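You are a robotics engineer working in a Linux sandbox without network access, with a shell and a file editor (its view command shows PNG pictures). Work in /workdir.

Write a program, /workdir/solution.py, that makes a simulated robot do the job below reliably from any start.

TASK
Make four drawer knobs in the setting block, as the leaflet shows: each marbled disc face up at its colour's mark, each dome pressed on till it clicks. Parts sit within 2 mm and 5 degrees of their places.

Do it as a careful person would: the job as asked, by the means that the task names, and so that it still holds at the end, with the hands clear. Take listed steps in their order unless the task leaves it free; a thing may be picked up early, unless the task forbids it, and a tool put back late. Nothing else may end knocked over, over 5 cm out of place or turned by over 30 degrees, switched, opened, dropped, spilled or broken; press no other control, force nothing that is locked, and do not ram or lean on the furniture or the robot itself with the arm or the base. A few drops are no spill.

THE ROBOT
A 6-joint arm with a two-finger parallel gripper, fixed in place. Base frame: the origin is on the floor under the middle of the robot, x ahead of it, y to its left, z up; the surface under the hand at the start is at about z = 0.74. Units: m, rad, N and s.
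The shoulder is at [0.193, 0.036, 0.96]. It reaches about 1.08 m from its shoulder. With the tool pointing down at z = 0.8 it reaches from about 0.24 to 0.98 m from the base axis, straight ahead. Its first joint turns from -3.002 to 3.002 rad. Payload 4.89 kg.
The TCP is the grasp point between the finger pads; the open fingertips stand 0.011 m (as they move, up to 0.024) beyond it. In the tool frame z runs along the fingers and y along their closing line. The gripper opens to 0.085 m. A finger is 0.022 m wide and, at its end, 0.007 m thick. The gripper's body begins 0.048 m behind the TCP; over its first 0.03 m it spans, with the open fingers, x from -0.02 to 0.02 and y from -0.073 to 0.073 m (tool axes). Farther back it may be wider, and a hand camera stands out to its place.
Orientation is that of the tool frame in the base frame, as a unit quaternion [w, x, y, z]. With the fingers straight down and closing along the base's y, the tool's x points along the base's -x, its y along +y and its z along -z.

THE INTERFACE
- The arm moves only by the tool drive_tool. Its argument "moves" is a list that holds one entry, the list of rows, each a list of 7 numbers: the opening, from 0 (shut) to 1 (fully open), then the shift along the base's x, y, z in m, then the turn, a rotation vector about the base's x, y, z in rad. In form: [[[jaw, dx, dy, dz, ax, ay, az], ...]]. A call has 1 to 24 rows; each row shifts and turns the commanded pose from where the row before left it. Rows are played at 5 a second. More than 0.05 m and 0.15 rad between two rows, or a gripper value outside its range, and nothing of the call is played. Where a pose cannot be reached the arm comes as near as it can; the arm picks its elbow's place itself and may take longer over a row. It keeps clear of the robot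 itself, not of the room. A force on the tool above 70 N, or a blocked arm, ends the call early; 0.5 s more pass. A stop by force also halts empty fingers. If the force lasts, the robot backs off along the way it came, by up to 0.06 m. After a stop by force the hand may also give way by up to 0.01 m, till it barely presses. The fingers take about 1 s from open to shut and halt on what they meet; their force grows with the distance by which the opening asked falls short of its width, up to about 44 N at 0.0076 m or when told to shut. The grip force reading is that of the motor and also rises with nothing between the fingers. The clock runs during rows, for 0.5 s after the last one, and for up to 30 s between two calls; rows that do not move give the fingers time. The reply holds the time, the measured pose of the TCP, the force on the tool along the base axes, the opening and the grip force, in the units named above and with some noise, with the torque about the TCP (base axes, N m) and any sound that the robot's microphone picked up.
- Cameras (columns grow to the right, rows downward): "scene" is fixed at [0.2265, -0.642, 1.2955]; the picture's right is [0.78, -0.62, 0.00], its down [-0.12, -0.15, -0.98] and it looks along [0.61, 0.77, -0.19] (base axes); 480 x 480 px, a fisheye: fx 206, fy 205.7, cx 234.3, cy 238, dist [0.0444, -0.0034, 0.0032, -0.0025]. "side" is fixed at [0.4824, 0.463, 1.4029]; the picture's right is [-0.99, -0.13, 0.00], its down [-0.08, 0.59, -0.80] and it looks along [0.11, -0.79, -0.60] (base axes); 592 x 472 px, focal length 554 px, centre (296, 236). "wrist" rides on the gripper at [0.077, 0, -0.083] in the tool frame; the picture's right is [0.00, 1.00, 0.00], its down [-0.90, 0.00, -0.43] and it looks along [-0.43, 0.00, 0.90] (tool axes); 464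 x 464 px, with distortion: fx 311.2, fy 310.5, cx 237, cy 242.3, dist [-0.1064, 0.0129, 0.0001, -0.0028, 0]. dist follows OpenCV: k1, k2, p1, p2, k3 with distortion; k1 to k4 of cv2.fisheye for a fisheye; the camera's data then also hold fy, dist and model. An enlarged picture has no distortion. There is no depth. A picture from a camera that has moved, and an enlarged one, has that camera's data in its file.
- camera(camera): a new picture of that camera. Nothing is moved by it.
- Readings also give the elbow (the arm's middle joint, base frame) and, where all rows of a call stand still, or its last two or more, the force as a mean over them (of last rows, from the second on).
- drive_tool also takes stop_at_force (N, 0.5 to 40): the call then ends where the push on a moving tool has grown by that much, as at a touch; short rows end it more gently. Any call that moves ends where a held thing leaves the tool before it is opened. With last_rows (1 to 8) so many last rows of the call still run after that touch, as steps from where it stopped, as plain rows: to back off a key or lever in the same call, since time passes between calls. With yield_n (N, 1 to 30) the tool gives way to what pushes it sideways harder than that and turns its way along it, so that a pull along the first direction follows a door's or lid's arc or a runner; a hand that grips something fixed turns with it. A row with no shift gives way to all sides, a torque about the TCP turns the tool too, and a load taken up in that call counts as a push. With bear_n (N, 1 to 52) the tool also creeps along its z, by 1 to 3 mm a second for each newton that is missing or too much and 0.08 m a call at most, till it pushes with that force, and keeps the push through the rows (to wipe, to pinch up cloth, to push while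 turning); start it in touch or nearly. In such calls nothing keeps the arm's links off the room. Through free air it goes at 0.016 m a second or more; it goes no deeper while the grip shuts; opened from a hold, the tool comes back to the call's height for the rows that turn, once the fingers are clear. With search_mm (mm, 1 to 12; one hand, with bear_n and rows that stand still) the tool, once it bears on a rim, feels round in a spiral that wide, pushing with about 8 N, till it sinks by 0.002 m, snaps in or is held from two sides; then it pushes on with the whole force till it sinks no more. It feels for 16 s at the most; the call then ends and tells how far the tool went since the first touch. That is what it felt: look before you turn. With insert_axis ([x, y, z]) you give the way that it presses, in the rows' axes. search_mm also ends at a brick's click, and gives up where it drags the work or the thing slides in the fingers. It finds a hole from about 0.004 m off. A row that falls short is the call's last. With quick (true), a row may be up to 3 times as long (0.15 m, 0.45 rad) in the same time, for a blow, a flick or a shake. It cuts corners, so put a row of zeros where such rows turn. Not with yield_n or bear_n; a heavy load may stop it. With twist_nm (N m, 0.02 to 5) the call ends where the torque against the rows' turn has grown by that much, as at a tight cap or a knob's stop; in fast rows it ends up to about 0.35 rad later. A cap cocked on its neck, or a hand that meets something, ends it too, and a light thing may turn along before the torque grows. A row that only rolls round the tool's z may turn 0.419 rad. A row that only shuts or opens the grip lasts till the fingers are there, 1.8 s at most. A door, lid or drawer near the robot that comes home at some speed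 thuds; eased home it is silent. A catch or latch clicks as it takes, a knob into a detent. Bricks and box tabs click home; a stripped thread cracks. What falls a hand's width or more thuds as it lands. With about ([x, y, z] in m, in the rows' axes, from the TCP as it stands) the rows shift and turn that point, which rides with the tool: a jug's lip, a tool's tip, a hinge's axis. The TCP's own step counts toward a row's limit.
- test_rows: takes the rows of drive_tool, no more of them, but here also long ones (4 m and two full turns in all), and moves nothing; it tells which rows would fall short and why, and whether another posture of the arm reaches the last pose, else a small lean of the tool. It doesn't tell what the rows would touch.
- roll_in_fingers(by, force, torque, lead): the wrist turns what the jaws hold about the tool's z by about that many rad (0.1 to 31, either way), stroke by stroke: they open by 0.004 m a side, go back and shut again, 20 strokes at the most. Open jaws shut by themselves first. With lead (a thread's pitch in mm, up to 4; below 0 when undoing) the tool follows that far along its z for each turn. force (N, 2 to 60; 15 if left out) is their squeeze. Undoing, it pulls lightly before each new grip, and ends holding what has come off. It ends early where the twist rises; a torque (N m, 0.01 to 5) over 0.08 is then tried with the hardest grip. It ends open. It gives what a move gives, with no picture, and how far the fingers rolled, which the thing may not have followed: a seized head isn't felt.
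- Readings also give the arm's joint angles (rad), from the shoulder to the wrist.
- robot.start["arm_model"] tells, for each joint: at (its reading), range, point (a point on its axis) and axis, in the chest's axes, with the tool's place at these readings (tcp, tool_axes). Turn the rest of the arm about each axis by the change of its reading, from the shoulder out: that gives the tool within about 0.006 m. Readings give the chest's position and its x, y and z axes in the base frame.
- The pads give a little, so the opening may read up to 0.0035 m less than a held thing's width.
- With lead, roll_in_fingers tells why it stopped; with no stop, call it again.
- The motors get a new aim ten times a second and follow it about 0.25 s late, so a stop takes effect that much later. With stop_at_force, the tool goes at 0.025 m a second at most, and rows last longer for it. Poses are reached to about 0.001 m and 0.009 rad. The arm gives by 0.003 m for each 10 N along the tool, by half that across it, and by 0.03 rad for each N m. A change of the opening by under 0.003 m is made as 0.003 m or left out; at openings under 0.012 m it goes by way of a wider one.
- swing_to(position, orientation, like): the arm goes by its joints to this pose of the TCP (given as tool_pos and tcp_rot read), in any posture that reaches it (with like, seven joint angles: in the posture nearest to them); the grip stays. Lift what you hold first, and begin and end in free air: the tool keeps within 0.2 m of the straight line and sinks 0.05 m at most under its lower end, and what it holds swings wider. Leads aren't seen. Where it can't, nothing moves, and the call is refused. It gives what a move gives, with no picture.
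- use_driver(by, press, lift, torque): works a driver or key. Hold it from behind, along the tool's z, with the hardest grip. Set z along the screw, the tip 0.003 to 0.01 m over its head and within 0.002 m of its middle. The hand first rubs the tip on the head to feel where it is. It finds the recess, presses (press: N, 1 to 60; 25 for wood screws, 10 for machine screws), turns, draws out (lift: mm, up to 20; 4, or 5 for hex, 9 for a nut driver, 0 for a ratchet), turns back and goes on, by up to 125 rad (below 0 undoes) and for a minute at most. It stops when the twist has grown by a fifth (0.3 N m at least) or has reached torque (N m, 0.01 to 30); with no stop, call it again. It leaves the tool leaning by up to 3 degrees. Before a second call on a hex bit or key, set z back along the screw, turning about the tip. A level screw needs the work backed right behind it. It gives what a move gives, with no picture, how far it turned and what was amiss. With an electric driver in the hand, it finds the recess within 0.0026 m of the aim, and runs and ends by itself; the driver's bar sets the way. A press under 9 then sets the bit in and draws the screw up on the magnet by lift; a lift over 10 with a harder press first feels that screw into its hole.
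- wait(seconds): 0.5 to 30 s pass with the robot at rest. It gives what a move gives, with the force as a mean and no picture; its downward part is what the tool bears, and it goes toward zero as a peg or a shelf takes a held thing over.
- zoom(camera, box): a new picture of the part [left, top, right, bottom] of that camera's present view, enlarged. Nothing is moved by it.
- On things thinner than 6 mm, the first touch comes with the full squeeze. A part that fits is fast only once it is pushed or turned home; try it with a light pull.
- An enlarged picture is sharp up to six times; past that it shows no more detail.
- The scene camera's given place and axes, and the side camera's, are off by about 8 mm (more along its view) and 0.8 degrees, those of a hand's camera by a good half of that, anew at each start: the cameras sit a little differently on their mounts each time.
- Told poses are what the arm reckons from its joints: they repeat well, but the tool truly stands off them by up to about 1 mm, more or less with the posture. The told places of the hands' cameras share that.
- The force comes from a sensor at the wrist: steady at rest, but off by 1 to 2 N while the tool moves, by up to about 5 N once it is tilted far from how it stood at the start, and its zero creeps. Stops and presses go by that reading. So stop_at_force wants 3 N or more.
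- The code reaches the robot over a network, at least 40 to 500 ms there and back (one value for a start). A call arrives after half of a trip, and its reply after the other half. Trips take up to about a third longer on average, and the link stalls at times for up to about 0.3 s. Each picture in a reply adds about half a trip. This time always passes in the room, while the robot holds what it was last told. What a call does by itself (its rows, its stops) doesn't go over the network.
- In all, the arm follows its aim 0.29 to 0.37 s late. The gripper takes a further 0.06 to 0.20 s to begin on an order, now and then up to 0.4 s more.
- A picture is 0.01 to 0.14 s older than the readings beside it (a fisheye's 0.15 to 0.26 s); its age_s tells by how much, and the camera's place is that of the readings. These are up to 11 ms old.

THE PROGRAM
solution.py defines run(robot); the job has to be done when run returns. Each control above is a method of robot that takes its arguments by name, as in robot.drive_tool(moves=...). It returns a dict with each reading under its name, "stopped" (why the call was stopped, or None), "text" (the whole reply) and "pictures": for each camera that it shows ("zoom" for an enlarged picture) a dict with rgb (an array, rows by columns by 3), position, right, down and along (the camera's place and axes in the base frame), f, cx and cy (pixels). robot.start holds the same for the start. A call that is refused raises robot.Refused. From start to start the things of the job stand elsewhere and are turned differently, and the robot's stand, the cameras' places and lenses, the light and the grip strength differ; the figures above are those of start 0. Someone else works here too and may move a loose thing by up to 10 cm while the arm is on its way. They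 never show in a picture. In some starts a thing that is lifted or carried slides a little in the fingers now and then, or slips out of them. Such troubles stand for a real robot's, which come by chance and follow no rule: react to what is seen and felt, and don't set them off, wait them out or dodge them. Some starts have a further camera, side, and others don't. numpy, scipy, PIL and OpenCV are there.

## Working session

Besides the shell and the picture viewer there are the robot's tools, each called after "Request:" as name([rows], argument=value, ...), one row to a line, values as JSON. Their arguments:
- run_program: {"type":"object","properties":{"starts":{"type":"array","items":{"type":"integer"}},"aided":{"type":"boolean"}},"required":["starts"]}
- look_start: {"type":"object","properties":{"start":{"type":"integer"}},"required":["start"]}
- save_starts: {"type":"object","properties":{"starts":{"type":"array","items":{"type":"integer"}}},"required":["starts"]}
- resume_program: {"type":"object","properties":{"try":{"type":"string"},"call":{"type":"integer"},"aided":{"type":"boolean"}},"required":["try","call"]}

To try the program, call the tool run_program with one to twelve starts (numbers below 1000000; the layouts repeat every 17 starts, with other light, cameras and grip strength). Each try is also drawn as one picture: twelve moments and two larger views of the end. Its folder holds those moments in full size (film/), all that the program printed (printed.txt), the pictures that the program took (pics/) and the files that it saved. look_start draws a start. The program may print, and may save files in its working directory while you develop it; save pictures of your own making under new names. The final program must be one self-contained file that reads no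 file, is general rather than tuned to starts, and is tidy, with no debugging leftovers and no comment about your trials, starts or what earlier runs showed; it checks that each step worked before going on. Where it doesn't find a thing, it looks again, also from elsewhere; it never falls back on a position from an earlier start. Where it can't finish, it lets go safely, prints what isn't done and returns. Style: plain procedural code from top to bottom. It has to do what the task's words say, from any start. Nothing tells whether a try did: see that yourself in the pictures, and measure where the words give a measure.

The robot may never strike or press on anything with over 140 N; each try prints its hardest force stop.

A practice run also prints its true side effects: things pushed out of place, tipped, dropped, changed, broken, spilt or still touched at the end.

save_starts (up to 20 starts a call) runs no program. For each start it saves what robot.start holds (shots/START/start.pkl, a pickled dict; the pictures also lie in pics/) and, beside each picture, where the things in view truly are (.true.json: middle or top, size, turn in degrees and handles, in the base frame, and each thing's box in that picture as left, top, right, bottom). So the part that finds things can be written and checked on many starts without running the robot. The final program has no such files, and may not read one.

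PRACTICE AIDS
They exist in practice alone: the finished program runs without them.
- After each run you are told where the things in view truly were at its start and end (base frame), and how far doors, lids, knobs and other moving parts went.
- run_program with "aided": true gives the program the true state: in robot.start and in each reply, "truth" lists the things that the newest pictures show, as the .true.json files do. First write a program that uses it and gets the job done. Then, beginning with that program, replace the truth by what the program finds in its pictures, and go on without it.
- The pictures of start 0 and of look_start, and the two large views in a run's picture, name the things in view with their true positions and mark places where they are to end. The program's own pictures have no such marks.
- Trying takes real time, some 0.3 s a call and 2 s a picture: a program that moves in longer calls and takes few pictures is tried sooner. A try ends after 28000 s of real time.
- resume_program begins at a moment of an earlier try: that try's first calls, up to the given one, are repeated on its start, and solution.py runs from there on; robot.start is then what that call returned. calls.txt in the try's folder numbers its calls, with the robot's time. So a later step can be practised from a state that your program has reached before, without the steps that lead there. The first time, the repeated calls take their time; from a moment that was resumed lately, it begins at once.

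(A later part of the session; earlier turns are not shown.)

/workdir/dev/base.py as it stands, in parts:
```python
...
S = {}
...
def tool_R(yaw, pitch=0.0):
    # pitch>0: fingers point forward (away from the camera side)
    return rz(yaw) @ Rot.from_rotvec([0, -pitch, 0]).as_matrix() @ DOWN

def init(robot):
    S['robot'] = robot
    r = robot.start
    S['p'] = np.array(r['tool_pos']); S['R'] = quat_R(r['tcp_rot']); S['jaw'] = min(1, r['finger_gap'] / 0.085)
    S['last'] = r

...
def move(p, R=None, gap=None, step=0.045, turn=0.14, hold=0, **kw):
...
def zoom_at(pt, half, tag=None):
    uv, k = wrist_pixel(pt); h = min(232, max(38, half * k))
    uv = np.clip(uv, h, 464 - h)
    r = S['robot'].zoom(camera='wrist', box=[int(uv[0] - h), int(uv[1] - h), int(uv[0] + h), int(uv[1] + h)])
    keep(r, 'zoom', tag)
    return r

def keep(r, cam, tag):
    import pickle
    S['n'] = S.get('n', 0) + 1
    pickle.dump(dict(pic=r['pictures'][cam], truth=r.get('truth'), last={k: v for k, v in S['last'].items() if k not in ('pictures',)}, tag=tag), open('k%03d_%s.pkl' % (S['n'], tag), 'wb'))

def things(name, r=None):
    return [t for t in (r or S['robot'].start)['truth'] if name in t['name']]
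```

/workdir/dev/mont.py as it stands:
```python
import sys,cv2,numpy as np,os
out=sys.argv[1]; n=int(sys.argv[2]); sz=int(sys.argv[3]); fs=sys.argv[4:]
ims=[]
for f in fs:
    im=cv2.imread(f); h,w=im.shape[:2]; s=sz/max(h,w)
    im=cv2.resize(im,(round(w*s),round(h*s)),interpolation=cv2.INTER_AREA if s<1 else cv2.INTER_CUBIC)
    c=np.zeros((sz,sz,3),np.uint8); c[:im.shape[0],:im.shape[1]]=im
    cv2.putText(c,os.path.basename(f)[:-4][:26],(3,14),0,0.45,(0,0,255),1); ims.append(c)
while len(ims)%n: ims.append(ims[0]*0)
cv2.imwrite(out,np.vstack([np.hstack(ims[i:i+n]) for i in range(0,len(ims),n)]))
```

```bash
cd /workdir; R=$(ls -d runs/* | tail -1); echo $R; head -c 7000 $R/printed.txt; python3 dev/mont.py my/m.png 5 350 $(ls $R/pics/*.png | tail -15)
```

```text
runs/004_start0
[-9.000e-04 -7.000e-04 -6.300e-03 -9.800e-03 -6.100e-03  4.000e-03
  6.119e-01 -2.995e-01  7.715e-01 -1.724e+00] 10.262295225285506
   err [-0.15  0.41  0.29] [0.2 2.  2.9]
   err [-0.15  0.41  0.29] [0.2 2.  2.9]
    25.6 [0.591, -0.2957, 0.7986] [0.1, 0.3, 0.1] 0.0 35.3 None ['mean force: [-0.17, 0.24, 0.19]']
    27.2 [0.591, -0.2959, 0.7976] [-0.1, 0.1, 0.3] 0.0 35.1 None ['mean force: [-0.04, 0.1, 0.2]']
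    28.8 [0.5907, -0.2957, 0.7964] [0.0, 0.1, 0.2] 0.0 36.0 None ['mean force: [-0.22, 0.05, 0.24]']
    30.4 [0.5909, -0.2953, 0.7959] [-0.2, -0.3, 1.2] 0.0 35.1 None ['mean force: [-0.36, 0.02, 1.13]']
    32.0 [0.5909, -0.2953, 0.7959] [-0.8, 0.6, 5.1] 0.0 33.6 None ['mean force: [-0.92, 0.66, 4.84]']
    33.7 [0.5909, -0.2953, 0.7959] [-1.3, 0.8, 7.7] 0.0 35.6 None ['mean force: [-1.44, 1.07, 7.39]']
   err [-0.85 -0.59 -0.81] [0.2 2.  2.9]
   err [ 0.55 -0.29  0.09] [0.2 2.  2.9]
    43.7 [0.5902, -0.2964, 0.7975] [0.6, 0.2, 0.5] 0.0339 0.1 None ['mean force: [0.29, 0.19, 0.37]']
    45.3 [0.5902, -0.2963, 0.7965] [0.1, 0.2, 0.2] 0.0339 0.1 None ['mean force: [0.17, 0.21, 0.39]']
    46.9 [0.59, -0.2964, 0.7955] [0.0, -0.1, 0.6] 0.0339 0.1 None ['mean force: [0.16, 0.09, 0.53]']
    48.6 [0.5901, -0.2966, 0.7952] [0.5, -0.3, 2.8] 0.0339 0.3 None ['mean force: [0.2, -0.15, 2.43]']
    50.3 [0.5901, -0.2966, 0.7952] [-0.5, 0.3, 5.9] 0.0339 0.2 None ['mean force: [-0.16, 0.28, 5.53]']
    51.9 [0.5901, -0.2966, 0.7952] [-1.0, 0.6, 7.9] 0.0339 0.5 None ['mean force: [-0.77, 0.71, 8.03]']
   err [ 0.05  0.21 -0.01] [0.2 2.  2.9]
   err [ 0.05  0.21 -0.01] [0.2 2.  2.9]
    61.7 [0.5906, -0.2956, 0.7975] [0.1, -0.2, 0.2] 0.06 0.1 None ['mean force: [0.01, -0.32, -0.01]']
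    63.3 [0.5906, -0.2955, 0.7964] [0.0, -0.3, 0.3] 0.06 0.0 None ['mean force: [0.05, -0.38, 0.05]']
    65.0 [0.5908, -0.2956, 0.7952] [0.0, -0.3, 0.3] 0.06 0.1 None ['mean force: [-0.04, -0.34, 0.29]']
    66.6 [0.5907, -0.2955, 0.7942] [-0.3, -0.2, 0.4] 0.06 0.0 None ['mean force: [-0.38, -0.3, 0.34]']
    68.2 [0.5907, -0.2955, 0.7934] [-0.6, 0.1, 0.2] 0.06 0.1 None ['mean force: [-0.36, -0.32, 0.38]']
    69.9 [0.5906, -0.2956, 0.7925] [-0.1, -0.1, 0.4] 0.06 0.1 None ['mean force: [-0.09, -0.27, 0.4]']
    71.5 [0.5908, -0.2956, 0.7914] [-0.2, -0.3, 0.4] 0.06 0.0 None ['mean force: [-0.35, -0.14, 0.47]']
    73.1 [0.5908, -0.2957, 0.7909] [-0.2, -0.2, 1.6] 0.06 0.4 None ['mean force: [-0.26, -0.29, 1.38]']
   err [-0.7  0.1 -0.6] [ 5.2  2.2 -0.4]
   err [ 0.  -0.6  0.4] [ 5.2  2.2 -0.4]
    90.4 [0.7981, -0.1453, 0.7966] [0.1, 0.0, 0.8] 0.0509 0.0 None []
    92.8 [0.7981, -0.1452, 0.7966] [-0.2, -0.2, 0.9] 0.0387 42.2 None ['mean force: [-0.1, -0.23, 0.65]']
    94.4 [0.7981, -0.1452, 0.7966] [-0.1, -0.2, 0.9] 0.0387 42.7 None ['mean force: [-0.09, -0.25, 0.67]']
    95.8 [0.798, -0.1453, 0.8804] [-0.3, 0.1, -1.0] 0.0387 42.3 None []
   err [ 0.29 -0.04 -0.1 ] [ 1.7 -4.1  2.9]
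   err [ 0.09 -0.14 -0.1 ] [ 1.7 -4.1  2.9]
held [  0.0849387   -0.31978555 -16.39015404] -14.19999999999999
   err [-0.5   0.58  0.3 ] [ 1.7 -4.1  2.9]
   err [ 0.1   0.08 -0.6 ] [ 1.7 -4.1  2.9]
    109.9 [0.626, -0.2072, 0.8061] [0.5, -0.1, 0.8] 0.0387 41.5 stopped in row 11: the force on the tool changed by as much as was asked; the commanded pose now lies on the row's line, as far along as the tool got ["stopped in row 11: the force on the tool changed by as much as was asked; the commanded pose now lies on the row's line, as far along as the tool got"]
    111.5 [0.626, -0.2072, 0.8061] [0.1, 0.4, 0.7] 0.0387 41.8 None ['mean force: [0.28, 0.01, 0.71]']
    113.0 [0.626, -0.2072, 0.8061] [-0.2, -0.1, 0.6] 0.0488 0.1 None ['mean force: [0.14, 0.02, 0.65]']
    114.6 [0.6263, -0.2071, 0.8699] [0.0, -0.4, -0.1] 0.0488 0.1 None []
{'name': 'brass knob blank', 'centre': [0.625, -0.207, 0.775], 'size': [0.039, 0.039, 0.034], 'yaw': -104.0, 'tilt': 0, 'foot_top_z': [0.758, 0.791]} [ 0.626086   -0.20754171  0.77149374]
   err [-0.5 -0.3  0.2] [ 1.8 -0.8 -4.9]
   err [-0.1  0.4 -0.1] [ 1.8 -0.8 -4.9]
    131.2 [0.7465, -0.0886, 0.7821] [-0.1, -0.1, 0.2] 0.0448 0.1 None []
    133.0 [0.7465, -0.0886, 0.7822] [-0.3, -0.3, 0.5] 0.0333 43.8 None ['mean force: [-0.27, -0.36, 0.48]']
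    134.7 [0.7465, -0.0886, 0.7822] [-0.4, -0.5, 0.9] 0.0333 44.5 None ['mean force: [-0.22, -0.4, 0.65]']
    136.3 [0.746, -0.0885, 0.8804] [-0.1, 0.0, -0.6] 0.0333 23.8 None []
   err [ 0.39  0.06 -0.2 ] [0.2 2.  0.9]
   err [ 0.29 -0.04 -0.2 ] [0.2 2.  0.9]
held [  1.16153448  -0.21180752 -22.34548694] -19.999999999999908
   err [-0.58 -0.53  0.  ] [0.2 2.  0.9]
   err [ 0.32  0.27 -0.2 ] [0.2 2.  0.9]
    151.0 [0.6254, -0.2068, 0.8148] [-0.1, -0.6, 0.9] 0.0333 43.8 stopped in row 12: the force on the tool changed by as much as was asked; the commanded pose now lies on the row's line, as far along as the tool got ["stopped in row 12: the force on the tool changed by as much as was asked; the commanded pose now lies on the row's line, as far along as the tool got"]
    152.6 [0.6254, -0.2068, 0.8149] [-0.2, -0.4, 0.3] 0.0333 43.6 None ['mean force: [-0.23, -0.6, 0.58]']
    154.2 [0.6254, -0.2068, 0.8149] [-0.1, -0.7, 0.7] 0.0435 0.1 None ['mean force: [-0.21, -0.55, 0.4]']
    155.9 [0.6251, -0.2075, 0.8703] [-0.6, -0.8, 0.0] 0.0435 0.1 None []
{'name': 'teal marbled disc', 'centre': [0.625, -0.207, 0.784], 'size': [0.033, 0.033, 0.004], 'yaw': -100.0, 'tilt': 0, 'foot_top_z': [0.782, 0.786]} [ 0.626086   -0.20754171  0.77149374]
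   err [-0.6  0.4 -1.5] [ 0.8  1.8 -3. ]
   err [-0.4  0.5 -1.4] [ 5.2  2.2 -3. ]
    172.4 [0.4418, -0.4021, 0.7787] [0.7, -1.1, 9.3] 0.0467 2.3 None []
    174.1 [0.4412, -0.4022, 0.7809] [-1.2, -1.7, 13.1] 0.0336 43.7 None ['mean force: [-1.06, -1.48, 12.22]']
    175.7 [0.4412, -0.4022, 0.7808] [-1.5, -1.8, 12.7] 0.0336 44.0 None ['mean force: [-1.51, -1.77, 13.0]']
    177.3 [0.4416, -0.4008, 0.8771] [0.0, 0.2, -0.2] 0.0336 44.0 None []
   err [ 0.19 -0.64  3.  ] [-2.   0.2 -1.1]
   err [0.89 0.36 0.  ] [-2.   0.2  0.9]
   err [-0.21 -0.14 -0.4 ] [-2.   0.2  0.9]
   err [-0.21 -0.14 -0.5 ] [-2.   0.2  0.9]
    190.9 [0.6263, -0.2077, 0.8195] [-0.3, -0.5, 1.5] 0.0336 43.8 stopped in row 8: the force on the tool changed by as much as was asked; the commanded pose now lies on the row's line, as far along as the tool got ["stopped in row 8: the force on the tool changed by as much as was asked; the commanded pose now lies on the row's line, as far along as the tool got"]
    192.6 [0.6263, -0.2077, 0.8195] [-0.3, -0.3, 1.1] 0.0336 43.9 None ['mean force: [-0.25, -0.26, 1.1]']
    194.0 [0.6263, -0.2077, 0.8195] [-0.1, -0.5, 0.7] 0.044 0.0 None ['mean force: [-0.22, -0.29, 0.85]']
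    195.6 [0.6262, -0.2076, 0.8702] [-0.1, -0.2, -0.5] 0.044 0.0 None []
{'name': 'clear dome', 'centre': [0.626, -0.208, 0.796], 'size': [0.034, 0.034, 0.017], 'yaw': 114.0, 'tilt': 0, 'foot_top_z': [0.788, 0.804]} [ 0.626086   -0.20754171  0.77149374]
    202.3 [0.6265, -0.2078, 0.8283] [-0.3, 0.1, 1.2] 0.0 35.4 stopped in row 17: the for
```

View /workdir/my/m.png

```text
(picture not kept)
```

```bash
cd /workdir
cat > dev/e4.py <<'E'
def full(tag, box=(0, 0, 464, 464)):
    r = S['robot'].zoom(camera='wrist', box=list(box)); keep(r, 'zoom', tag)
    for t in r['truth']: S['T'][(t['name'], tuple(t['centre']))] = t
    return r

def run(robot):
    init(robot)
    S['T'] = {(t['name'], tuple(t['centre'])): t for t in robot.start['truth']}
    azi = lambda p: math.atan2(p[1], p[0] - 0.06)
    pol = lambda a, r, z: [0.06 + r * math.cos(a), r * math.sin(a), z]
    b = np.array(things('setting block')[0]['centre']) + [0, 0, 0.016]
    az = azi(b)
    for a in (azi(S['p']), az - 0.35, az, az + 0.35):
        move(pol(a, 0.42, 1.10), tool_R(a, 0.45), hold=1); full('survey')
    for dy, pitch, h, back in [(0, 0, 0.12, 0.03), (0.9, 0, 0.10, 0.0), (0, 0.5, 0.10, 0.06), (-0.9, 0, 0.10, 0)]:
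        y = az + dy
        move(b + [-back * math.cos(y), -back * math.sin(y), h], tool_R(y, pitch), hold=2)
        zoom_at(b, 0.125, 'cal')
    move([*S['p'][:2], 1.05], tool_R(az))
    nrm = math.radians(things('teal')[0]['yaw'] + 90); nrm = math.atan2(math.sin(nrm), math.cos(nrm))
    for grp in (things('knob blank') + things('disc'), things('clear dome')):
        c = np.mean([t['centre'] for t in grp], 0)
        for off in ([0.04, 0.04, 0], [-0.03, -0.03, 0]):
            q = c + off; a = azi(q); r = math.hypot(q[0] - 0.06, q[1]); rr = min(r, 0.8)
            move(pol(a, rr, 1.05), tool_R(a, math.atan2(r - rr, 0.3)), hold=2)
            full('over', (92, 20, 382, 310))
        sel = [t for t in grp if 'dome' in t['name'] or 'gold' in t['name'] or ('blank' in t['name'] and t['centre'][2] < 0.76)]
        if len(grp) > 4:
            rng = np.random.default_rng(int(abs(S['p'][0]) * 1e6))
            for rest in ([t for t in grp if t not in sel and 'blank' in t['name']], [t for t in grp if t not in sel and 'disc' in t['name']]):
                sel.append(rest[rng.integers(len(rest))])
        for t in sel:
            for dy in (-0.65, 0.65):
                y = nrm + dy; p = t['centre']
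                move([p[0] - 0.075 * math.cos(y), p[1] - 0.075 * math.sin(y), 0.84], tool_R(y), hold=2)
                zoom_at(p, 0.05, t['name'].split()[-1])
        move([*(S['p'][:2] * 0.9), 1.05], tool_R(azi(S['p'])))
    import pickle
    pickle.dump(list(S['T'].values()), open('T.pkl', 'wb'))
E
cat dev/base.py dev/e4.py > solution.py
```

```text
(no output)
```

Request:
run_program(starts=[1,3,5,6,7,8,10,11,12,13,14,16], aided=true)

```text
start 1: the program ran to its end; ended at 98 s after 59 calls; force stops 0; side effects: none; picture: runs/005_start1/film.png
truly, at the start (base frame, m): knob setting block middle [0.594, -0.304, 0.756], turned 27.0 degrees; brass knob blank middle [0.884, -0.051, 0.766], turned -135.0 degrees; teal marbled disc middle [0.743, -0.084, 0.76], turned -135.0 degrees; brass knob blank middle [0.872, -0.128, 0.754], turned 114.0 degrees; purple marbled disc middle [0.825, -0.002, 0.76], turned -85.0 degrees; brass knob blank middle [0.795, -0.139, 0.766], turned -135.0 degrees; pink marbled disc middle [0.702, -0.125, 0.76], turned -35.0 degrees; brass knob blank middle [0.751, -0.184, 0.766], turned -135.0 degrees; gold marbled disc middle [0.784, -0.043, 0.76], turned 15.0 degrees; clear dome middle [0.4, -0.427, 0.766], turned -138.0 degrees; clear dome middle [0.282, -0.54, 0.757], turned 165.0 degrees; clear dome middle [0.466, -0.578, 0.748], turned 144.0 degrees; clear dome middle [0.386, -0.59, 0.755], turned -177.0 degrees; clean stir stick middle [0.314, -0.753, 0.839], turned 126.0 degrees; clean stir stick middle [0.271, -0.757, 0.839], turned -114.0 degrees; dome board middle [0.381, -0.495, 0.749], turned -138.0 degrees
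truly, at the end (base frame, m): knob setting block middle [0.594, -0.304, 0.756], turned 27.0 degrees; brass knob blank middle [0.884, -0.051, 0.766], turned -135.0 degrees; teal marbled disc middle [0.743, -0.084, 0.76], turned -135.0 degrees; brass knob blank middle [0.872, -0.128, 0.754], turned 114.0 degrees; purple marbled disc middle [0.825, -0.002, 0.76], turned -85.0 degrees; brass knob blank middle [0.795, -0.139, 0.766], turned -135.0 degrees; pink marbled disc middle [0.702, -0.125, 0.76], turned -35.0 degrees; brass knob blank middle [0.751, -0.184, 0.766], turned -135.0 degrees; gold marbled disc middle [0.784, -0.043, 0.76], turned 15.0 degrees; clear dome middle [0.4, -0.427, 0.766], turned -138.0 degrees; clear dome middle [0.282, -0.54, 0.757], turned 165.0 degrees; clear dome middle [0.466, -0.578, 0.748], turned 144.0 degrees; clear dome middle [0.386, -0.59, 0.755], turned -177.0 degrees; clean stir stick middle [0.314, -0.753, 0.839], turned 126.0 degrees; clean stir stick middle [0.271, -0.757, 0.839], turned -114.0 degrees; dome board middle [0.381, -0.495, 0.749], turned -138.0 degrees
truly, parts that move: gold bottle lid turns from 0 (shut) to 150 (open) degrees: 0 at the start, 0 to 0 on the way, 0 at the end

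start 3: the program ran to its end; ended at 86 s after 55 calls; force stops 0; side effects: none; picture: runs/005_start3/film.png
truly, at the start (base frame, m): knob setting block middle [0.39, -0.56, 0.756], turned -83.0 degrees; brass knob blank middle [0.678, -0.612, 0.766], turned 178.0 degrees; teal marbled disc middle [0.558, -0.532, 0.76], turned 178.0 degrees; brass knob blank middle [0.616, -0.61, 0.766], turned 178.0 degrees; purple marbled disc middle [0.673, -0.536, 0.76], turned -132.0 degrees; brass knob blank middle [0.553, -0.608, 0.766], turned 178.0 degrees; pink marbled disc middle [0.5, -0.531, 0.76], turned -82.0 degrees; brass knob blank middle [0.491, -0.607, 0.766], turned 178.0 degrees; gold marbled disc middle [0.615, -0.534, 0.76], turned -32.0 degrees; clear dome middle [0.088, -0.537, 0.766], turned 177.0 degrees; clear dome middle [-0.019, -0.525, 0.763], turned 172.0 degrees; clear dome middle [0.136, -0.636, 0.757], turned 171.0 degrees; clear dome middle [0.011, -0.624, 0.763], turned 94.0 degrees; blanks board middle [0.585, -0.571, 0.75], turned 178.0 degrees
truly, at the end (base frame, m): knob setting block middle [0.39, -0.56, 0.756], turned -83.0 degrees; brass knob blank middle [0.678, -0.612, 0.766], turned 178.0 degrees; teal marbled disc middle [0.558, -0.532, 0.76], turned 178.0 degrees; brass knob blank middle [0.616, -0.61, 0.766], turned 178.0 degrees; purple marbled disc middle [0.673, -0.536, 0.76], turned -132.0 degrees; brass knob blank middle [0.553, -0.608, 0.766], turned 178.0 degrees; pink marbled disc middle [0.5, -0.531, 0.76], turned -82.0 degrees; brass knob blank middle [0.491, -0.607, 0.766], turned 178.0 degrees; gold marbled disc middle [0.615, -0.534, 0.76], turned -32.0 degrees; clear dome middle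 [0.088, -0.537, 0.766], turned 177.0 degrees; clear dome middle [-0.019, -0.525, 0.763], turned 172.0 degrees; clear dome middle [0.136, -0.636, 0.757], turned 171.0 degrees; clear dome middle [0.011, -0.624, 0.763], turned 94.0 degrees; dome board middle [0.027, -0.573, 0.749], turned 177.0 degrees; clean stir stick middle [-0.211, -0.704, 0.839], turned 81.0 degrees; clean stir stick middle [-0.243, -0.677, 0.839], turned -159.0 degrees

start 5: the program ran to its end; ended at 90 s after 59 calls; force stops 0; side effects: none; picture: runs/005_start5/film.png
truly, at the start (base frame, m): knob setting block middle [0.547, -0.32, 0.756], turned -146.0 degrees; brass knob blank middle [0.848, -0.083, 0.766], turned -135.0 degrees; teal marbled disc middle [0.707, -0.116, 0.76], turned -135.0 degrees; brass knob blank middle [0.804, -0.127, 0.766], turned -135.0 degrees; purple marbled disc middle [0.789, -0.034, 0.76], turned -85.0 degrees; brass knob blank middle [0.76, -0.172, 0.766], turned -135.0 degrees; pink marbled disc middle [0.667, -0.157, 0.76], turned -35.0 degrees; brass knob blank middle [0.74, -0.248, 0.757], turned -67.0 degrees; gold marbled disc middle [0.748, -0.075, 0.76], turned 15.0 degrees; clear dome middle [0.334, -0.396, 0.757], turned -134.0 degrees; clear dome middle [0.275, -0.544, 0.763], turned 151.0 degrees; clear dome middle [0.398, -0.465, 0.762], turned -156.0 degrees; clear dome middle [0.447, -0.565, 0.748], turned 39.0 degrees; dome board middle [0.333, -0.52, 0.749], turned -123.0 degrees; clean stir stick middle [0.278, -0.788, 0.839], turned 126.0 degrees; clean stir stick middle [0.236, -0.792, 0.839], turned -114.0 degrees
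truly, at the end (base frame, m): knob setting block middle [0.547, -0.32, 0.756], turned -146.0 degrees; brass knob blank middle [0.848, -0.083, 0.766], turned -135.0 degrees; teal marbled disc middle [0.707, -0.116, 0.76], turned -135.0 degrees; brass knob blank middle [0.804, -0.127, 0.766], turned -135.0 degrees; purple marbled disc middle [0.789, -0.034, 0.76], turned -85.0 degrees; brass knob blank middle [0.76, -0.172, 0.766], turned -135.0 degrees; pink marbled disc middle [0.667, -0.157, 0.76], turned -35.0 degrees; brass knob blank middle [0.74, -0.248, 0.757], turned -67.0 degrees; gold marbled disc middle [0.748, -0.075, 0.76], turned 15.0 degrees; clear dome middle [0.334, -0.396, 0.757], turned -134.0 degrees; clear dome middle [0.275, -0.544, 0.763], turned 151.0 degrees; clear dome middle [0.398, -0.465, 0.762], turned -156.0 degrees; clear dome middle [0.447, -0.565, 0.748], turned 39.0 degrees; dome board middle [0.333, -0.52, 0.749], turned -123.0 degrees; clean stir stick middle [0.278, -0.788, 0.839], turned 126.0 degrees; clean stir stick middle [0.236, -0.792, 0.839], turned -114.0 degrees

start 6: the program ran to its end; ended at 90 s after 55 calls; force stops 0; side effects: none; picture: runs/005_start6/film.png
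truly, at the start (base frame, m): knob setting block middle [0.655, 0.131, 0.756], turned -7.0 degrees; brass knob blank middle [0.712, 0.524, 0.766], turned -88.0 degrees; teal marbled disc middle [0.641, 0.398, 0.76], turned -88.0 degrees; brass knob blank middle [0.715, 0.462, 0.766], turned -88.0 degrees; purple marbled disc middle [0.636, 0.514, 0.76], turned -38.0 degrees; brass knob blank middle [0.717, 0.399, 0.766], turned -88.0 degrees; pink marbled disc middle [0.643, 0.34, 0.76], turned 12.0 degrees; brass knob blank middle [0.72, 0.336, 0.766], turned -88.0 degrees; gold marbled disc middle [0.639, 0.456, 0.76], turned 62.0 degrees; clear dome middle [0.617, -0.083, 0.762], turned 165.0 degrees; clear dome middle [0.633, -0.165, 0.763], turned 160.0 degrees; clear dome middle [0.739, -0.082, 0.756], turned 53.0 degrees; clear dome middle [0.795, -0.177, 0.748], turned -35.0 degrees
truly, at the end (base frame, m): knob setting block middle [0.655, 0.131, 0.756], turned -7.0 degrees; brass knob blank middle [0.712, 0.524, 0.766], turned -88.0 degrees; teal marbled disc middle [0.641, 0.398, 0.76], turned -88.0 degrees; brass knob blank middle [0.715, 0.462, 0.766], turned -88.0 degrees; purple marbled disc middle [0.636, 0.514, 0.76], turned -38.0 degrees; brass knob blank middle [0.717, 0.399, 0.766], turned -88.0 degrees; pink marbled disc middle [0.643, 0.34, 0.76], turned 12.0 degrees; brass knob blank middle [0.72, 0.336, 0.766], turned -88.0 degrees; gold marbled disc middle [0.639, 0.456, 0.76], turned 62.0 degrees; clear dome middle [0.617, -0.083, 0.762], turned 165.0 degrees; clear dome middle [0.633, -0.165, 0.763], turned 160.0 degrees; clear dome middle [0.739, -0.082, 0.756], turned 53.0 degrees; clear dome middle [0.795, -0.177, 0.748], turned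 -35.0 degrees; clean stir stick middle [0.804, -0.361, 0.839], turned 171.0 degrees; clean stir stick middle [0.777, -0.393, 0.839], turned -69.0 degrees; dome board middle [0.67, -0.108, 0.749], turned -77.0 degrees

start 7: the program ran to its end; ended at 98 s after 63 calls; force stops 0; side effects: none; picture: runs/005_start7/film.png
truly, at the start (base frame, m): knob setting block middle [0.506, -0.497, 0.756], turned -140.0 degrees; brass knob blank middle [0.842, -0.286, 0.757], turned 125.0 degrees; teal marbled disc middle [0.673, -0.296, 0.76], turned -135.0 degrees; brass knob blank middle [0.792, -0.337, 0.757], turned -5.0 degrees; purple marbled disc middle [0.754, -0.214, 0.76], turned -85.0 degrees; brass knob blank middle [0.725, -0.351, 0.766], turned -135.0 degrees; pink marbled disc middle [0.632, -0.337, 0.76], turned -35.0 degrees; brass knob blank middle [0.68, -0.396, 0.766], turned -135.0 degrees; gold marbled disc middle [0.713, -0.255, 0.76], turned 15.0 degrees; clear dome middle [0.291, -0.639, 0.757], turned 27.0 degrees; clear dome middle [0.198, -0.658, 0.748], turned -25.0 degrees; clear dome middle [0.313, -0.723, 0.757], turned -40.0 degrees; clear dome middle [0.273, -0.802, 0.757], turned 116.0 degrees; dome board middle [0.322, -0.704, 0.749], turned -127.0 degrees; knob leaflet middle [0.66, -0.708, 0.873], turned -145.0 degrees; blanks board middle [0.72, -0.302, 0.75], turned -135.0 degrees
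truly, at the end (base frame, m): knob setting block middle [0.506, -0.497, 0.756], turned -140.0 degrees; brass knob blank middle [0.842, -0.286, 0.757], turned 125.0 degrees; teal marbled disc middle [0.673, -0.296, 0.76], turned -135.0 degrees; brass knob blank middle [0.792, -0.337, 0.757], turned -5.0 degrees; purple marbled disc middle [0.754, -0.214, 0.76], turned -85.0 degrees; brass knob blank middle [0.725, -0.351, 0.766], turned -135.0 degrees; pink marbled disc middle [0.632, -0.337, 0.76], turned -35.0 degrees; brass knob blank middle [0.68, -0.396, 0.766], turned -135.0 degrees; gold marbled disc middle [0.713, -0.255, 0.76], turned 15.0 degrees; clear dome middle [0.291, -0.639, 0.757], turned 27.0 degrees; clear dome middle [0.198, -0.658, 0.748], turned -25.0 degrees; clear dome middle [0.313, -0.723, 0.757], turned -40.0 degrees; clear dome middle [0.273, -0.802, 0.757], turned 116.0 degrees; clean stir stick middle [0.201, -0.969, 0.839], turned -114.0 degrees; clean stir stick middle [0.243, -0.965, 0.839], turned 126.0 degrees; dome board middle [0.322, -0.704, 0.749], turned -127.0 degrees
truly, parts that move: gold bottle lid turns from 0 (shut) to 150 (open) degrees: 0 at the start, 0 to 0 on the way, 0 at the end

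start 8: the program ran to its end; ended at 97 s after 59 calls; force stops 0; side effects: none; picture: runs/005_start8/film.png
truly, at the start (base frame, m): knob setting block middle [0.757, 0.067, 0.756], turned -99.0 degrees; brass knob blank middle [0.874, 0.454, 0.754], turned -162.0 degrees; teal marbled disc middle [0.743, 0.313, 0.76], turned -90.0 degrees; brass knob blank middle [0.819, 0.373, 0.766], turned -90.0 degrees; purple marbled disc middle [0.743, 0.429, 0.76], turned -40.0 degrees; brass knob blank middle [0.819, 0.31, 0.766], turned -90.0 degrees; pink marbled disc middle [0.743, 0.255, 0.76], turned 10.0 degrees; brass knob blank middle [0.819, 0.248, 0.766], turned -90.0 degrees; gold marbled disc middle [0.743, 0.371, 0.76], turned 60.0 degrees; clear dome middle [0.76, -0.124, 0.757], turned -26.0 degrees; clear dome middle [0.783, -0.232, 0.757], turned 87.0 degrees; clear dome middle [0.898, -0.132, 0.748], turned 74.0 degrees; clear dome middle [0.834, -0.297, 0.757], turned 7.0 degrees; blanks board middle [0.781, 0.342, 0.75], turned -90.0 degrees
truly, at the end (base frame, m): knob setting block middle [0.757, 0.067, 0.756], turned -99.0 degrees; brass knob blank middle [0.874, 0.454, 0.754], turned -162.0 degrees; teal marbled disc middle [0.743, 0.313, 0.76], turned -90.0 degrees; brass knob blank middle [0.819, 0.373, 0.766], turned -90.0 degrees; purple marbled disc middle [0.743, 0.429, 0.76], turned -40.0 degrees; brass knob blank middle [0.819, 0.31, 0.766], turned -90.0 degrees; pink marbled disc middle [0.743, 0.255, 0.76], turned 10.0 degrees; brass knob blank middle [0.819, 0.248, 0.766], turned -90.0 degrees; gold marbled disc middle [0.743, 0.371, 0.76], turned 60.0 degrees; clear dome middle [0.76, -0.124,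 0.757], turned -26.0 degrees; clear dome middle [0.783, -0.232, 0.757], turned 87.0 degrees; clear dome middle [0.898, -0.132, 0.748], turned 74.0 degrees; clear dome middle [0.834, -0.297, 0.757], turned 7.0 degrees; dome board middle [0.78, -0.214, 0.749], turned -86.0 degrees; clean stir stick middle [0.904, -0.461, 0.839], turned 171.0 degrees; clean stir stick middle [0.877, -0.493, 0.839], turned -69.0 degrees

start 10: the program ran to its end; ended at 86 s after 59 calls; force stops 0; side effects: none; picture: runs/005_start10/film.png
truly, at the start (base frame, m): knob setting block middle [0.616, -0.258, 0.756], turned -53.0 degrees; brass knob blank middle [0.881, -0.047, 0.766], turned -133.0 degrees; teal marbled disc middle [0.742, -0.084, 0.76], turned -133.0 degrees; brass knob blank middle [0.838, -0.092, 0.766], turned -133.0 degrees; purple marbled disc middle [0.821, 0.0, 0.76], turned -83.0 degrees; brass knob blank middle [0.795, -0.138, 0.766], turned -133.0 degrees; pink marbled disc middle [0.702, -0.126, 0.76], turned -33.0 degrees; brass knob blank middle [0.722, -0.22, 0.754], turned 73.0 degrees; gold marbled disc middle [0.782, -0.042, 0.76], turned 17.0 degrees; clear dome middle [0.445, -0.37, 0.757], turned -9.0 degrees; clear dome middle [0.438, -0.44, 0.757], turned -122.0 degrees; clear dome middle [0.505, -0.45, 0.757], turned 8.0 degrees; clear dome middle [0.458, -0.541, 0.754], turned 31.0 degrees; blanks board middle [0.789, -0.089, 0.75], turned -133.0 degrees
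truly, at the end (base frame, m): knob setting block middle [0.616, -0.258, 0.756], turned -53.0 degrees; brass knob blank middle [0.881, -0.047, 0.766], turned -133.0 degrees; teal marbled disc middle [0.742, -0.084, 0.76], turned -133.0 degrees; brass knob blank middle [0.838, -0.092, 0.766], turned -133.0 degrees; purple marbled disc middle [0.821, 0.0, 0.76], turned -83.0 degrees; brass knob blank middle [0.795, -0.138, 0.766], turned -133.0 degrees; pink marbled disc middle [0.702, -0.126, 0.76], turned -33.0 degrees; brass knob blank middle [0.722, -0.22, 0.754], turned 73.0 degrees; gold marbled disc middle [0.782, -0.042, 0.76], turned 17.0 degrees; clear dome middle [0.445, -0.37, 0.757], turned -9.0 degrees; clear dome middle [0.438, -0.44, 0.757], turned -122.0 degrees; clear dome middle [0.505, -0.45, 0.757], turned 8.0 degrees; clear dome middle [0.458, -0.541, 0.754], turned 31.0 degrees; dome board middle [0.406, -0.485, 0.749], turned -131.0 degrees; clean stir stick middle [0.314, -0.753, 0.839], turned 126.0 degrees; stick pot middle [0.294, -0.767, 0.804], turned -45.0 degrees

start 11: the program ran to its end; ended at 85 s after 59 calls; force stops 0; side effects: none; picture: runs/005_start11/film.png
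truly, at the start (base frame, m): knob setting block middle [0.626, -0.314, 0.756], turned -133.0 degrees; brass knob blank middle [0.96, -0.105, 0.754], turned 4.0 degrees; teal marbled disc middle [0.779, -0.119, 0.76], turned -135.0 degrees; brass knob blank middle [0.875, -0.13, 0.766], turned -135.0 degrees; purple marbled disc middle [0.861, -0.037, 0.76], turned -85.0 degrees; brass knob blank middle [0.831, -0.175, 0.766], turned -135.0 degrees; pink marbled disc middle [0.738, -0.16, 0.76], turned -35.0 degrees; brass knob blank middle [0.786, -0.219, 0.766], turned -135.0 degrees; gold marbled disc middle [0.82, -0.078, 0.76], turned 15.0 degrees; clear dome middle [0.47, -0.466, 0.757], turned 97.0 degrees; clear dome middle [0.291, -0.536, 0.754], turned -27.0 degrees; clear dome middle [0.499, -0.566, 0.754], turned -131.0 degrees; clear dome middle [0.422, -0.606, 0.757], turned 170.0 degrees; blanks board middle [0.826, -0.126, 0.75], turned -135.0 degrees
truly, at the end (base frame, m): knob setting block middle [0.626, -0.314, 0.756], turned -133.0 degrees; brass knob blank middle [0.96, -0.105, 0.754], turned 4.0 degrees; teal marbled disc middle [0.779, -0.119, 0.76], turned -135.0 degrees; brass knob blank middle [0.875, -0.13, 0.766], turned -135.0 degrees; purple marbled disc middle [0.861, -0.037, 0.76], turned -85.0 degrees; brass knob blank middle [0.831, -0.175, 0.766], turned -135.0 degrees; pink marbled disc middle [0.738, -0.16, 0.76], turned -35.0 degrees; brass knob blank middle [0.786, -0.219, 0.766], turned -135.0 degrees; gold marbled disc middle [0.82, -0.078, 0.76], turned 15.0 degrees; clear dome middle [0.47, -0.466, 0.757], turned 97.0 degrees; clear dome middle [0.291, -0.536, 0.754], turned -27.0 degrees; clear dome middle [0.499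, -0.566, 0.754], turned -131.0 degrees; clear dome middle [0.422, -0.606, 0.757], turned 170.0 degrees; dome board middle [0.419, -0.531, 0.749], turned -141.0 degrees; clean stir stick middle [0.349, -0.788, 0.839], turned 126.0 degrees; clean stir stick middle [0.307, -0.792, 0.839], turned -114.0 degrees

start 12: the program ran to its end; ended at 95 s after 63 calls; force stops 0; side effects: none; picture: runs/005_start12/film.png
truly, at the start (base frame, m): knob setting block middle [0.592, -0.341, 0.756], turned -132.0 degrees; brass knob blank middle [0.931, -0.129, 0.757], turned -78.0 degrees; teal marbled disc middle [0.743, -0.155, 0.76], turned -135.0 degrees; brass knob blank middle [0.84, -0.166, 0.766], turned -135.0 degrees; purple marbled disc middle [0.825, -0.073, 0.76], turned -85.0 degrees; brass knob blank middle [0.795, -0.21, 0.766], turned -135.0 degrees; pink marbled disc middle [0.702, -0.196, 0.76], turned -35.0 degrees; brass knob blank middle [0.76, -0.3, 0.757], turned -57.0 degrees; gold marbled disc middle [0.784, -0.114, 0.76], turned 15.0 degrees; clear dome middle [0.329, -0.457, 0.753], turned -103.0 degrees; clear dome middle [0.258, -0.6, 0.753], turned -60.0 degrees; clear dome middle [0.419, -0.516, 0.764], turned 17.0 degrees; clear dome middle [0.372, -0.575, 0.757], turned 100.0 degrees; blanks board middle [0.791, -0.161, 0.75], turned -135.0 degrees
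truly, at the end (base frame, m): knob setting block middle [0.592, -0.341, 0.756], turned -132.0 degrees; brass knob blank middle [0.931, -0.129, 0.757], turned -78.0 degrees; teal marbled disc middle [0.743, -0.155, 0.76], turned -135.0 degrees; brass knob blank middle [0.84, -0.166, 0.766], turned -135.0 degrees; purple marbled disc middle [0.825, -0.073, 0.76], turned -85.0 degrees; brass knob blank middle [0.795, -0.21, 0.766], turned -135.0 degrees; pink marbled disc middle [0.702, -0.196, 0.76], turned -35.0 degrees; brass knob blank middle [0.76, -0.3, 0.757], turned -57.0 degrees; gold marbled disc middle [0.784, -0.114, 0.76], turned 15.0 degrees; clear dome middle [0.329, -0.457, 0.753], turned -103.0 degrees; clear dome middle [0.258, -0.6, 0.753], turned -60.0 degrees; clear dome middle [0.419, -0.516, 0.764], turned 17.0 degrees; clear dome middle [0.372, -0.575, 0.757], turned 100.0 degrees; dome board middle [0.375, -0.55, 0.749], turned -118.0 degrees; clean stir stick middle [0.314, -0.824, 0.839], turned 126.0 degrees; clean stir stick middle [0.271, -0.827, 0.839], turned -114.0 degrees

start 13: the program ran to its end; ended at 91 s after 59 calls; force stops 0; side effects: none; picture: runs/005_start13/film.png
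truly, at the start (base frame, m): knob setting block middle [0.582, -0.285, 0.756], turned -135.0 degrees; brass knob blank middle [0.877, -0.057, 0.766], turned -135.0 degrees; teal marbled disc middle [0.736, -0.09, 0.76], turned -135.0 degrees; brass knob blank middle [0.832, -0.101, 0.766], turned -135.0 degrees; purple marbled disc middle [0.818, -0.008, 0.76], turned -85.0 degrees; brass knob blank middle [0.814, -0.176, 0.757], turned -174.0 degrees; pink marbled disc middle [0.695, -0.131, 0.76], turned -35.0 degrees; brass knob blank middle [0.744, -0.19, 0.766], turned -135.0 degrees; gold marbled disc middle [0.777, -0.049, 0.76], turned 15.0 degrees; clear dome middle [0.418, -0.426, 0.766], turned -132.0 degrees; clear dome middle [0.378, -0.497, 0.763], turned 86.0 degrees; clear dome middle [0.484, -0.441, 0.757], turned -131.0 degrees; clear dome middle [0.475, -0.5, 0.762], turned 162.0 degrees; dome board middle [0.407, -0.496, 0.749], turned -132.0 degrees; knob leaflet middle [0.738, -0.523, 0.873], turned -120.0 degrees
truly, at the end (base frame, m): knob setting block middle [0.582, -0.285, 0.756], turned -135.0 degrees; brass knob blank middle [0.877, -0.057, 0.766], turned -135.0 degrees; teal marbled disc middle [0.736, -0.09, 0.76], turned -135.0 degrees; brass knob blank middle [0.832, -0.101, 0.766], turned -135.0 degrees; purple marbled disc middle [0.818, -0.008, 0.76], turned -85.0 degrees; brass knob blank middle [0.814, -0.176, 0.757], turned -174.0 degrees; pink marbled disc middle [0.695, -0.131, 0.76], turned -35.0 degrees; brass knob blank middle [0.744, -0.19, 0.766], turned -135.0 degrees; gold marbled disc middle [0.777, -0.049, 0.76], turned 15.0 degrees; clear dome middle [0.418, -0.426, 0.766], turned -132.0 degrees; clear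 dome middle [0.378, -0.497, 0.763], turned 86.0 degrees; clear dome middle [0.484, -0.441, 0.757], turned -131.0 degrees; clear dome middle [0.475, -0.5, 0.762], turned 162.0 degrees; dome board middle [0.407, -0.496, 0.749], turned -132.0 degrees; clean stir stick middle [0.314, -0.753, 0.839], turned 126.0 degrees; clean stir stick middle [0.271, -0.757, 0.839], turned -114.0 degrees

start 14: the program ran to its end; ended at 90 s after 59 calls; force stops 0; side effects: none; picture: runs/005_start14/film.png
truly, at the start (base frame, m): knob setting block middle [0.57, -0.364, 0.756], turned -80.0 degrees; brass knob blank middle [0.884, -0.122, 0.766], turned -135.0 degrees; teal marbled disc middle [0.743, -0.155, 0.76], turned -135.0 degrees; brass knob blank middle [0.84, -0.166, 0.766], turned -135.0 degrees; purple marbled disc middle [0.825, -0.073, 0.76], turned -85.0 degrees; brass knob blank middle [0.795, -0.21, 0.766], turned -135.0 degrees; pink marbled disc middle [0.702, -0.196, 0.76], turned -35.0 degrees; brass knob blank middle [0.726, -0.286, 0.754], turned 8.0 degrees; gold marbled disc middle [0.784, -0.114, 0.76], turned 15.0 degrees; clear dome middle [0.377, -0.506, 0.757], turned -142.0 degrees; clear dome middle [0.303, -0.583, 0.757], turned 33.0 degrees; clear dome middle [0.498, -0.552, 0.753], turned 139.0 degrees; clear dome middle [0.397, -0.589, 0.766], turned -136.0 degrees; blanks board middle [0.791, -0.161, 0.75], turned -135.0 degrees
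truly, at the end (base frame, m): knob setting block middle [0.57, -0.364, 0.756], turned -80.0 degrees; brass knob blank middle [0.884, -0.122, 0.766], turned -135.0 degrees; teal marbled disc middle [0.743, -0.155, 0.76], turned -135.0 degrees; brass knob blank middle [0.84, -0.166, 0.766], turned -135.0 degrees; purple marbled disc middle [0.825, -0.073, 0.76], turned -85.0 degrees; brass knob blank middle [0.795, -0.21, 0.766], turned -135.0 degrees; pink marbled disc middle [0.702, -0.196, 0.76], turned -35.0 degrees; brass knob blank middle [0.726, -0.286, 0.754], turned 8.0 degrees; gold marbled disc middle [0.784, -0.114, 0.76], turned 15.0 degrees; clear dome middle [0.377, -0.506, 0.757], turned -142.0 degrees; clear dome middle [0.303, -0.583, 0.757], turned 33.0 degrees; clear dome middle [0.498, -0.552, 0.753], turned 139.0 degrees; clear dome middle [0.397, -0.589, 0.766], turned -136.0 degrees; dome board middle [0.392, -0.541, 0.749], turned -136.0 degrees; clean stir stick middle [0.314, -0.824, 0.839], turned 126.0 degrees; clean stir stick middle [0.271, -0.827, 0.839], turned -114.0 degrees

start 16: the program ran to its end; ended at 84 s after 55 calls; force stops 1, the hardest at 121 N; side effects: none; picture: runs/005_start16/film.png
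truly, at the start (base frame, m): knob setting block middle [0.559, 0.204, 0.756], turned -16.0 degrees; brass knob blank middle [0.607, 0.579, 0.766], turned -89.0 degrees; teal marbled disc middle [0.533, 0.455, 0.76], turned -89.0 degrees; brass knob blank middle [0.608, 0.517, 0.766], turned -89.0 degrees; purple marbled disc middle [0.531, 0.571, 0.76], turned -39.0 degrees; brass knob blank middle [0.636, 0.455, 0.766], turned 109.0 degrees; pink marbled disc middle [0.534, 0.397, 0.76], turned 11.0 degrees; brass knob blank middle [0.61, 0.391, 0.766], turned -89.0 degrees; gold marbled disc middle [0.532, 0.513, 0.76], turned 61.0 degrees; clear dome middle [0.429, 0.019, 0.748], turned -150.0 degrees; clear dome middle [0.394, -0.101, 0.748], turned 88.0 degrees; clear dome middle [0.583, 0.0, 0.763], turned 3.0 degrees; clear dome middle [0.542, -0.087, 0.757], turned 94.0 degrees; blanks board middle [0.57, 0.485, 0.75], turned -89.0 degrees
truly, at the end (base frame, m): knob setting block middle [0.559, 0.204, 0.756], turned -16.0 degrees; brass knob blank middle [0.607, 0.579, 0.766], turned -89.0 degrees; teal marbled disc middle [0.533, 0.455, 0.76], turned -89.0 degrees; brass knob blank middle [0.608, 0.517, 0.766], turned -89.0 degrees; purple marbled disc middle [0.531, 0.571, 0.76], turned -39.0 degrees; brass knob blank middle [0.636, 0.455, 0.766], turned 109.0 degrees; pink marbled disc middle [0.534, 0.397, 0.76], turned 11.0 degrees; brass knob blank middle [0.61, 0.391, 0.766], turned -89.0 degrees; gold marbled disc middle [0.532, 0.513, 0.76], turned 61.0 degrees; clear dome middle [0.429, 0.019, 0.748], turned -150.0 degrees; clear dome middle [0.394, -0.101, 0.748], turned 88.0 degrees; clear dome middle [0.583, 0.0, 0.763], turned 3.0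 degrees; clear dome middle [0.542, -0.087, 0.757], turned 94.0 degrees; dome board middle [0.534, -0.069, 0.749], turned -106.0 degrees; clean stir stick middle [0.677, -0.343, 0.839], turned -69.0 degrees; clean stir stick middle [0.704, -0.311, 0.839], turned 171.0 degrees
truly, parts that move: gold bottle lid turns from 0 (shut) to 150 (open) degrees: 0 at the start, 0 to 0 on the way, 0 at the end; berry bottle lid turns from 0 (shut) to 150 (open) degrees: 0 at the start, 0 to 0 on the way, 0 at the end
```

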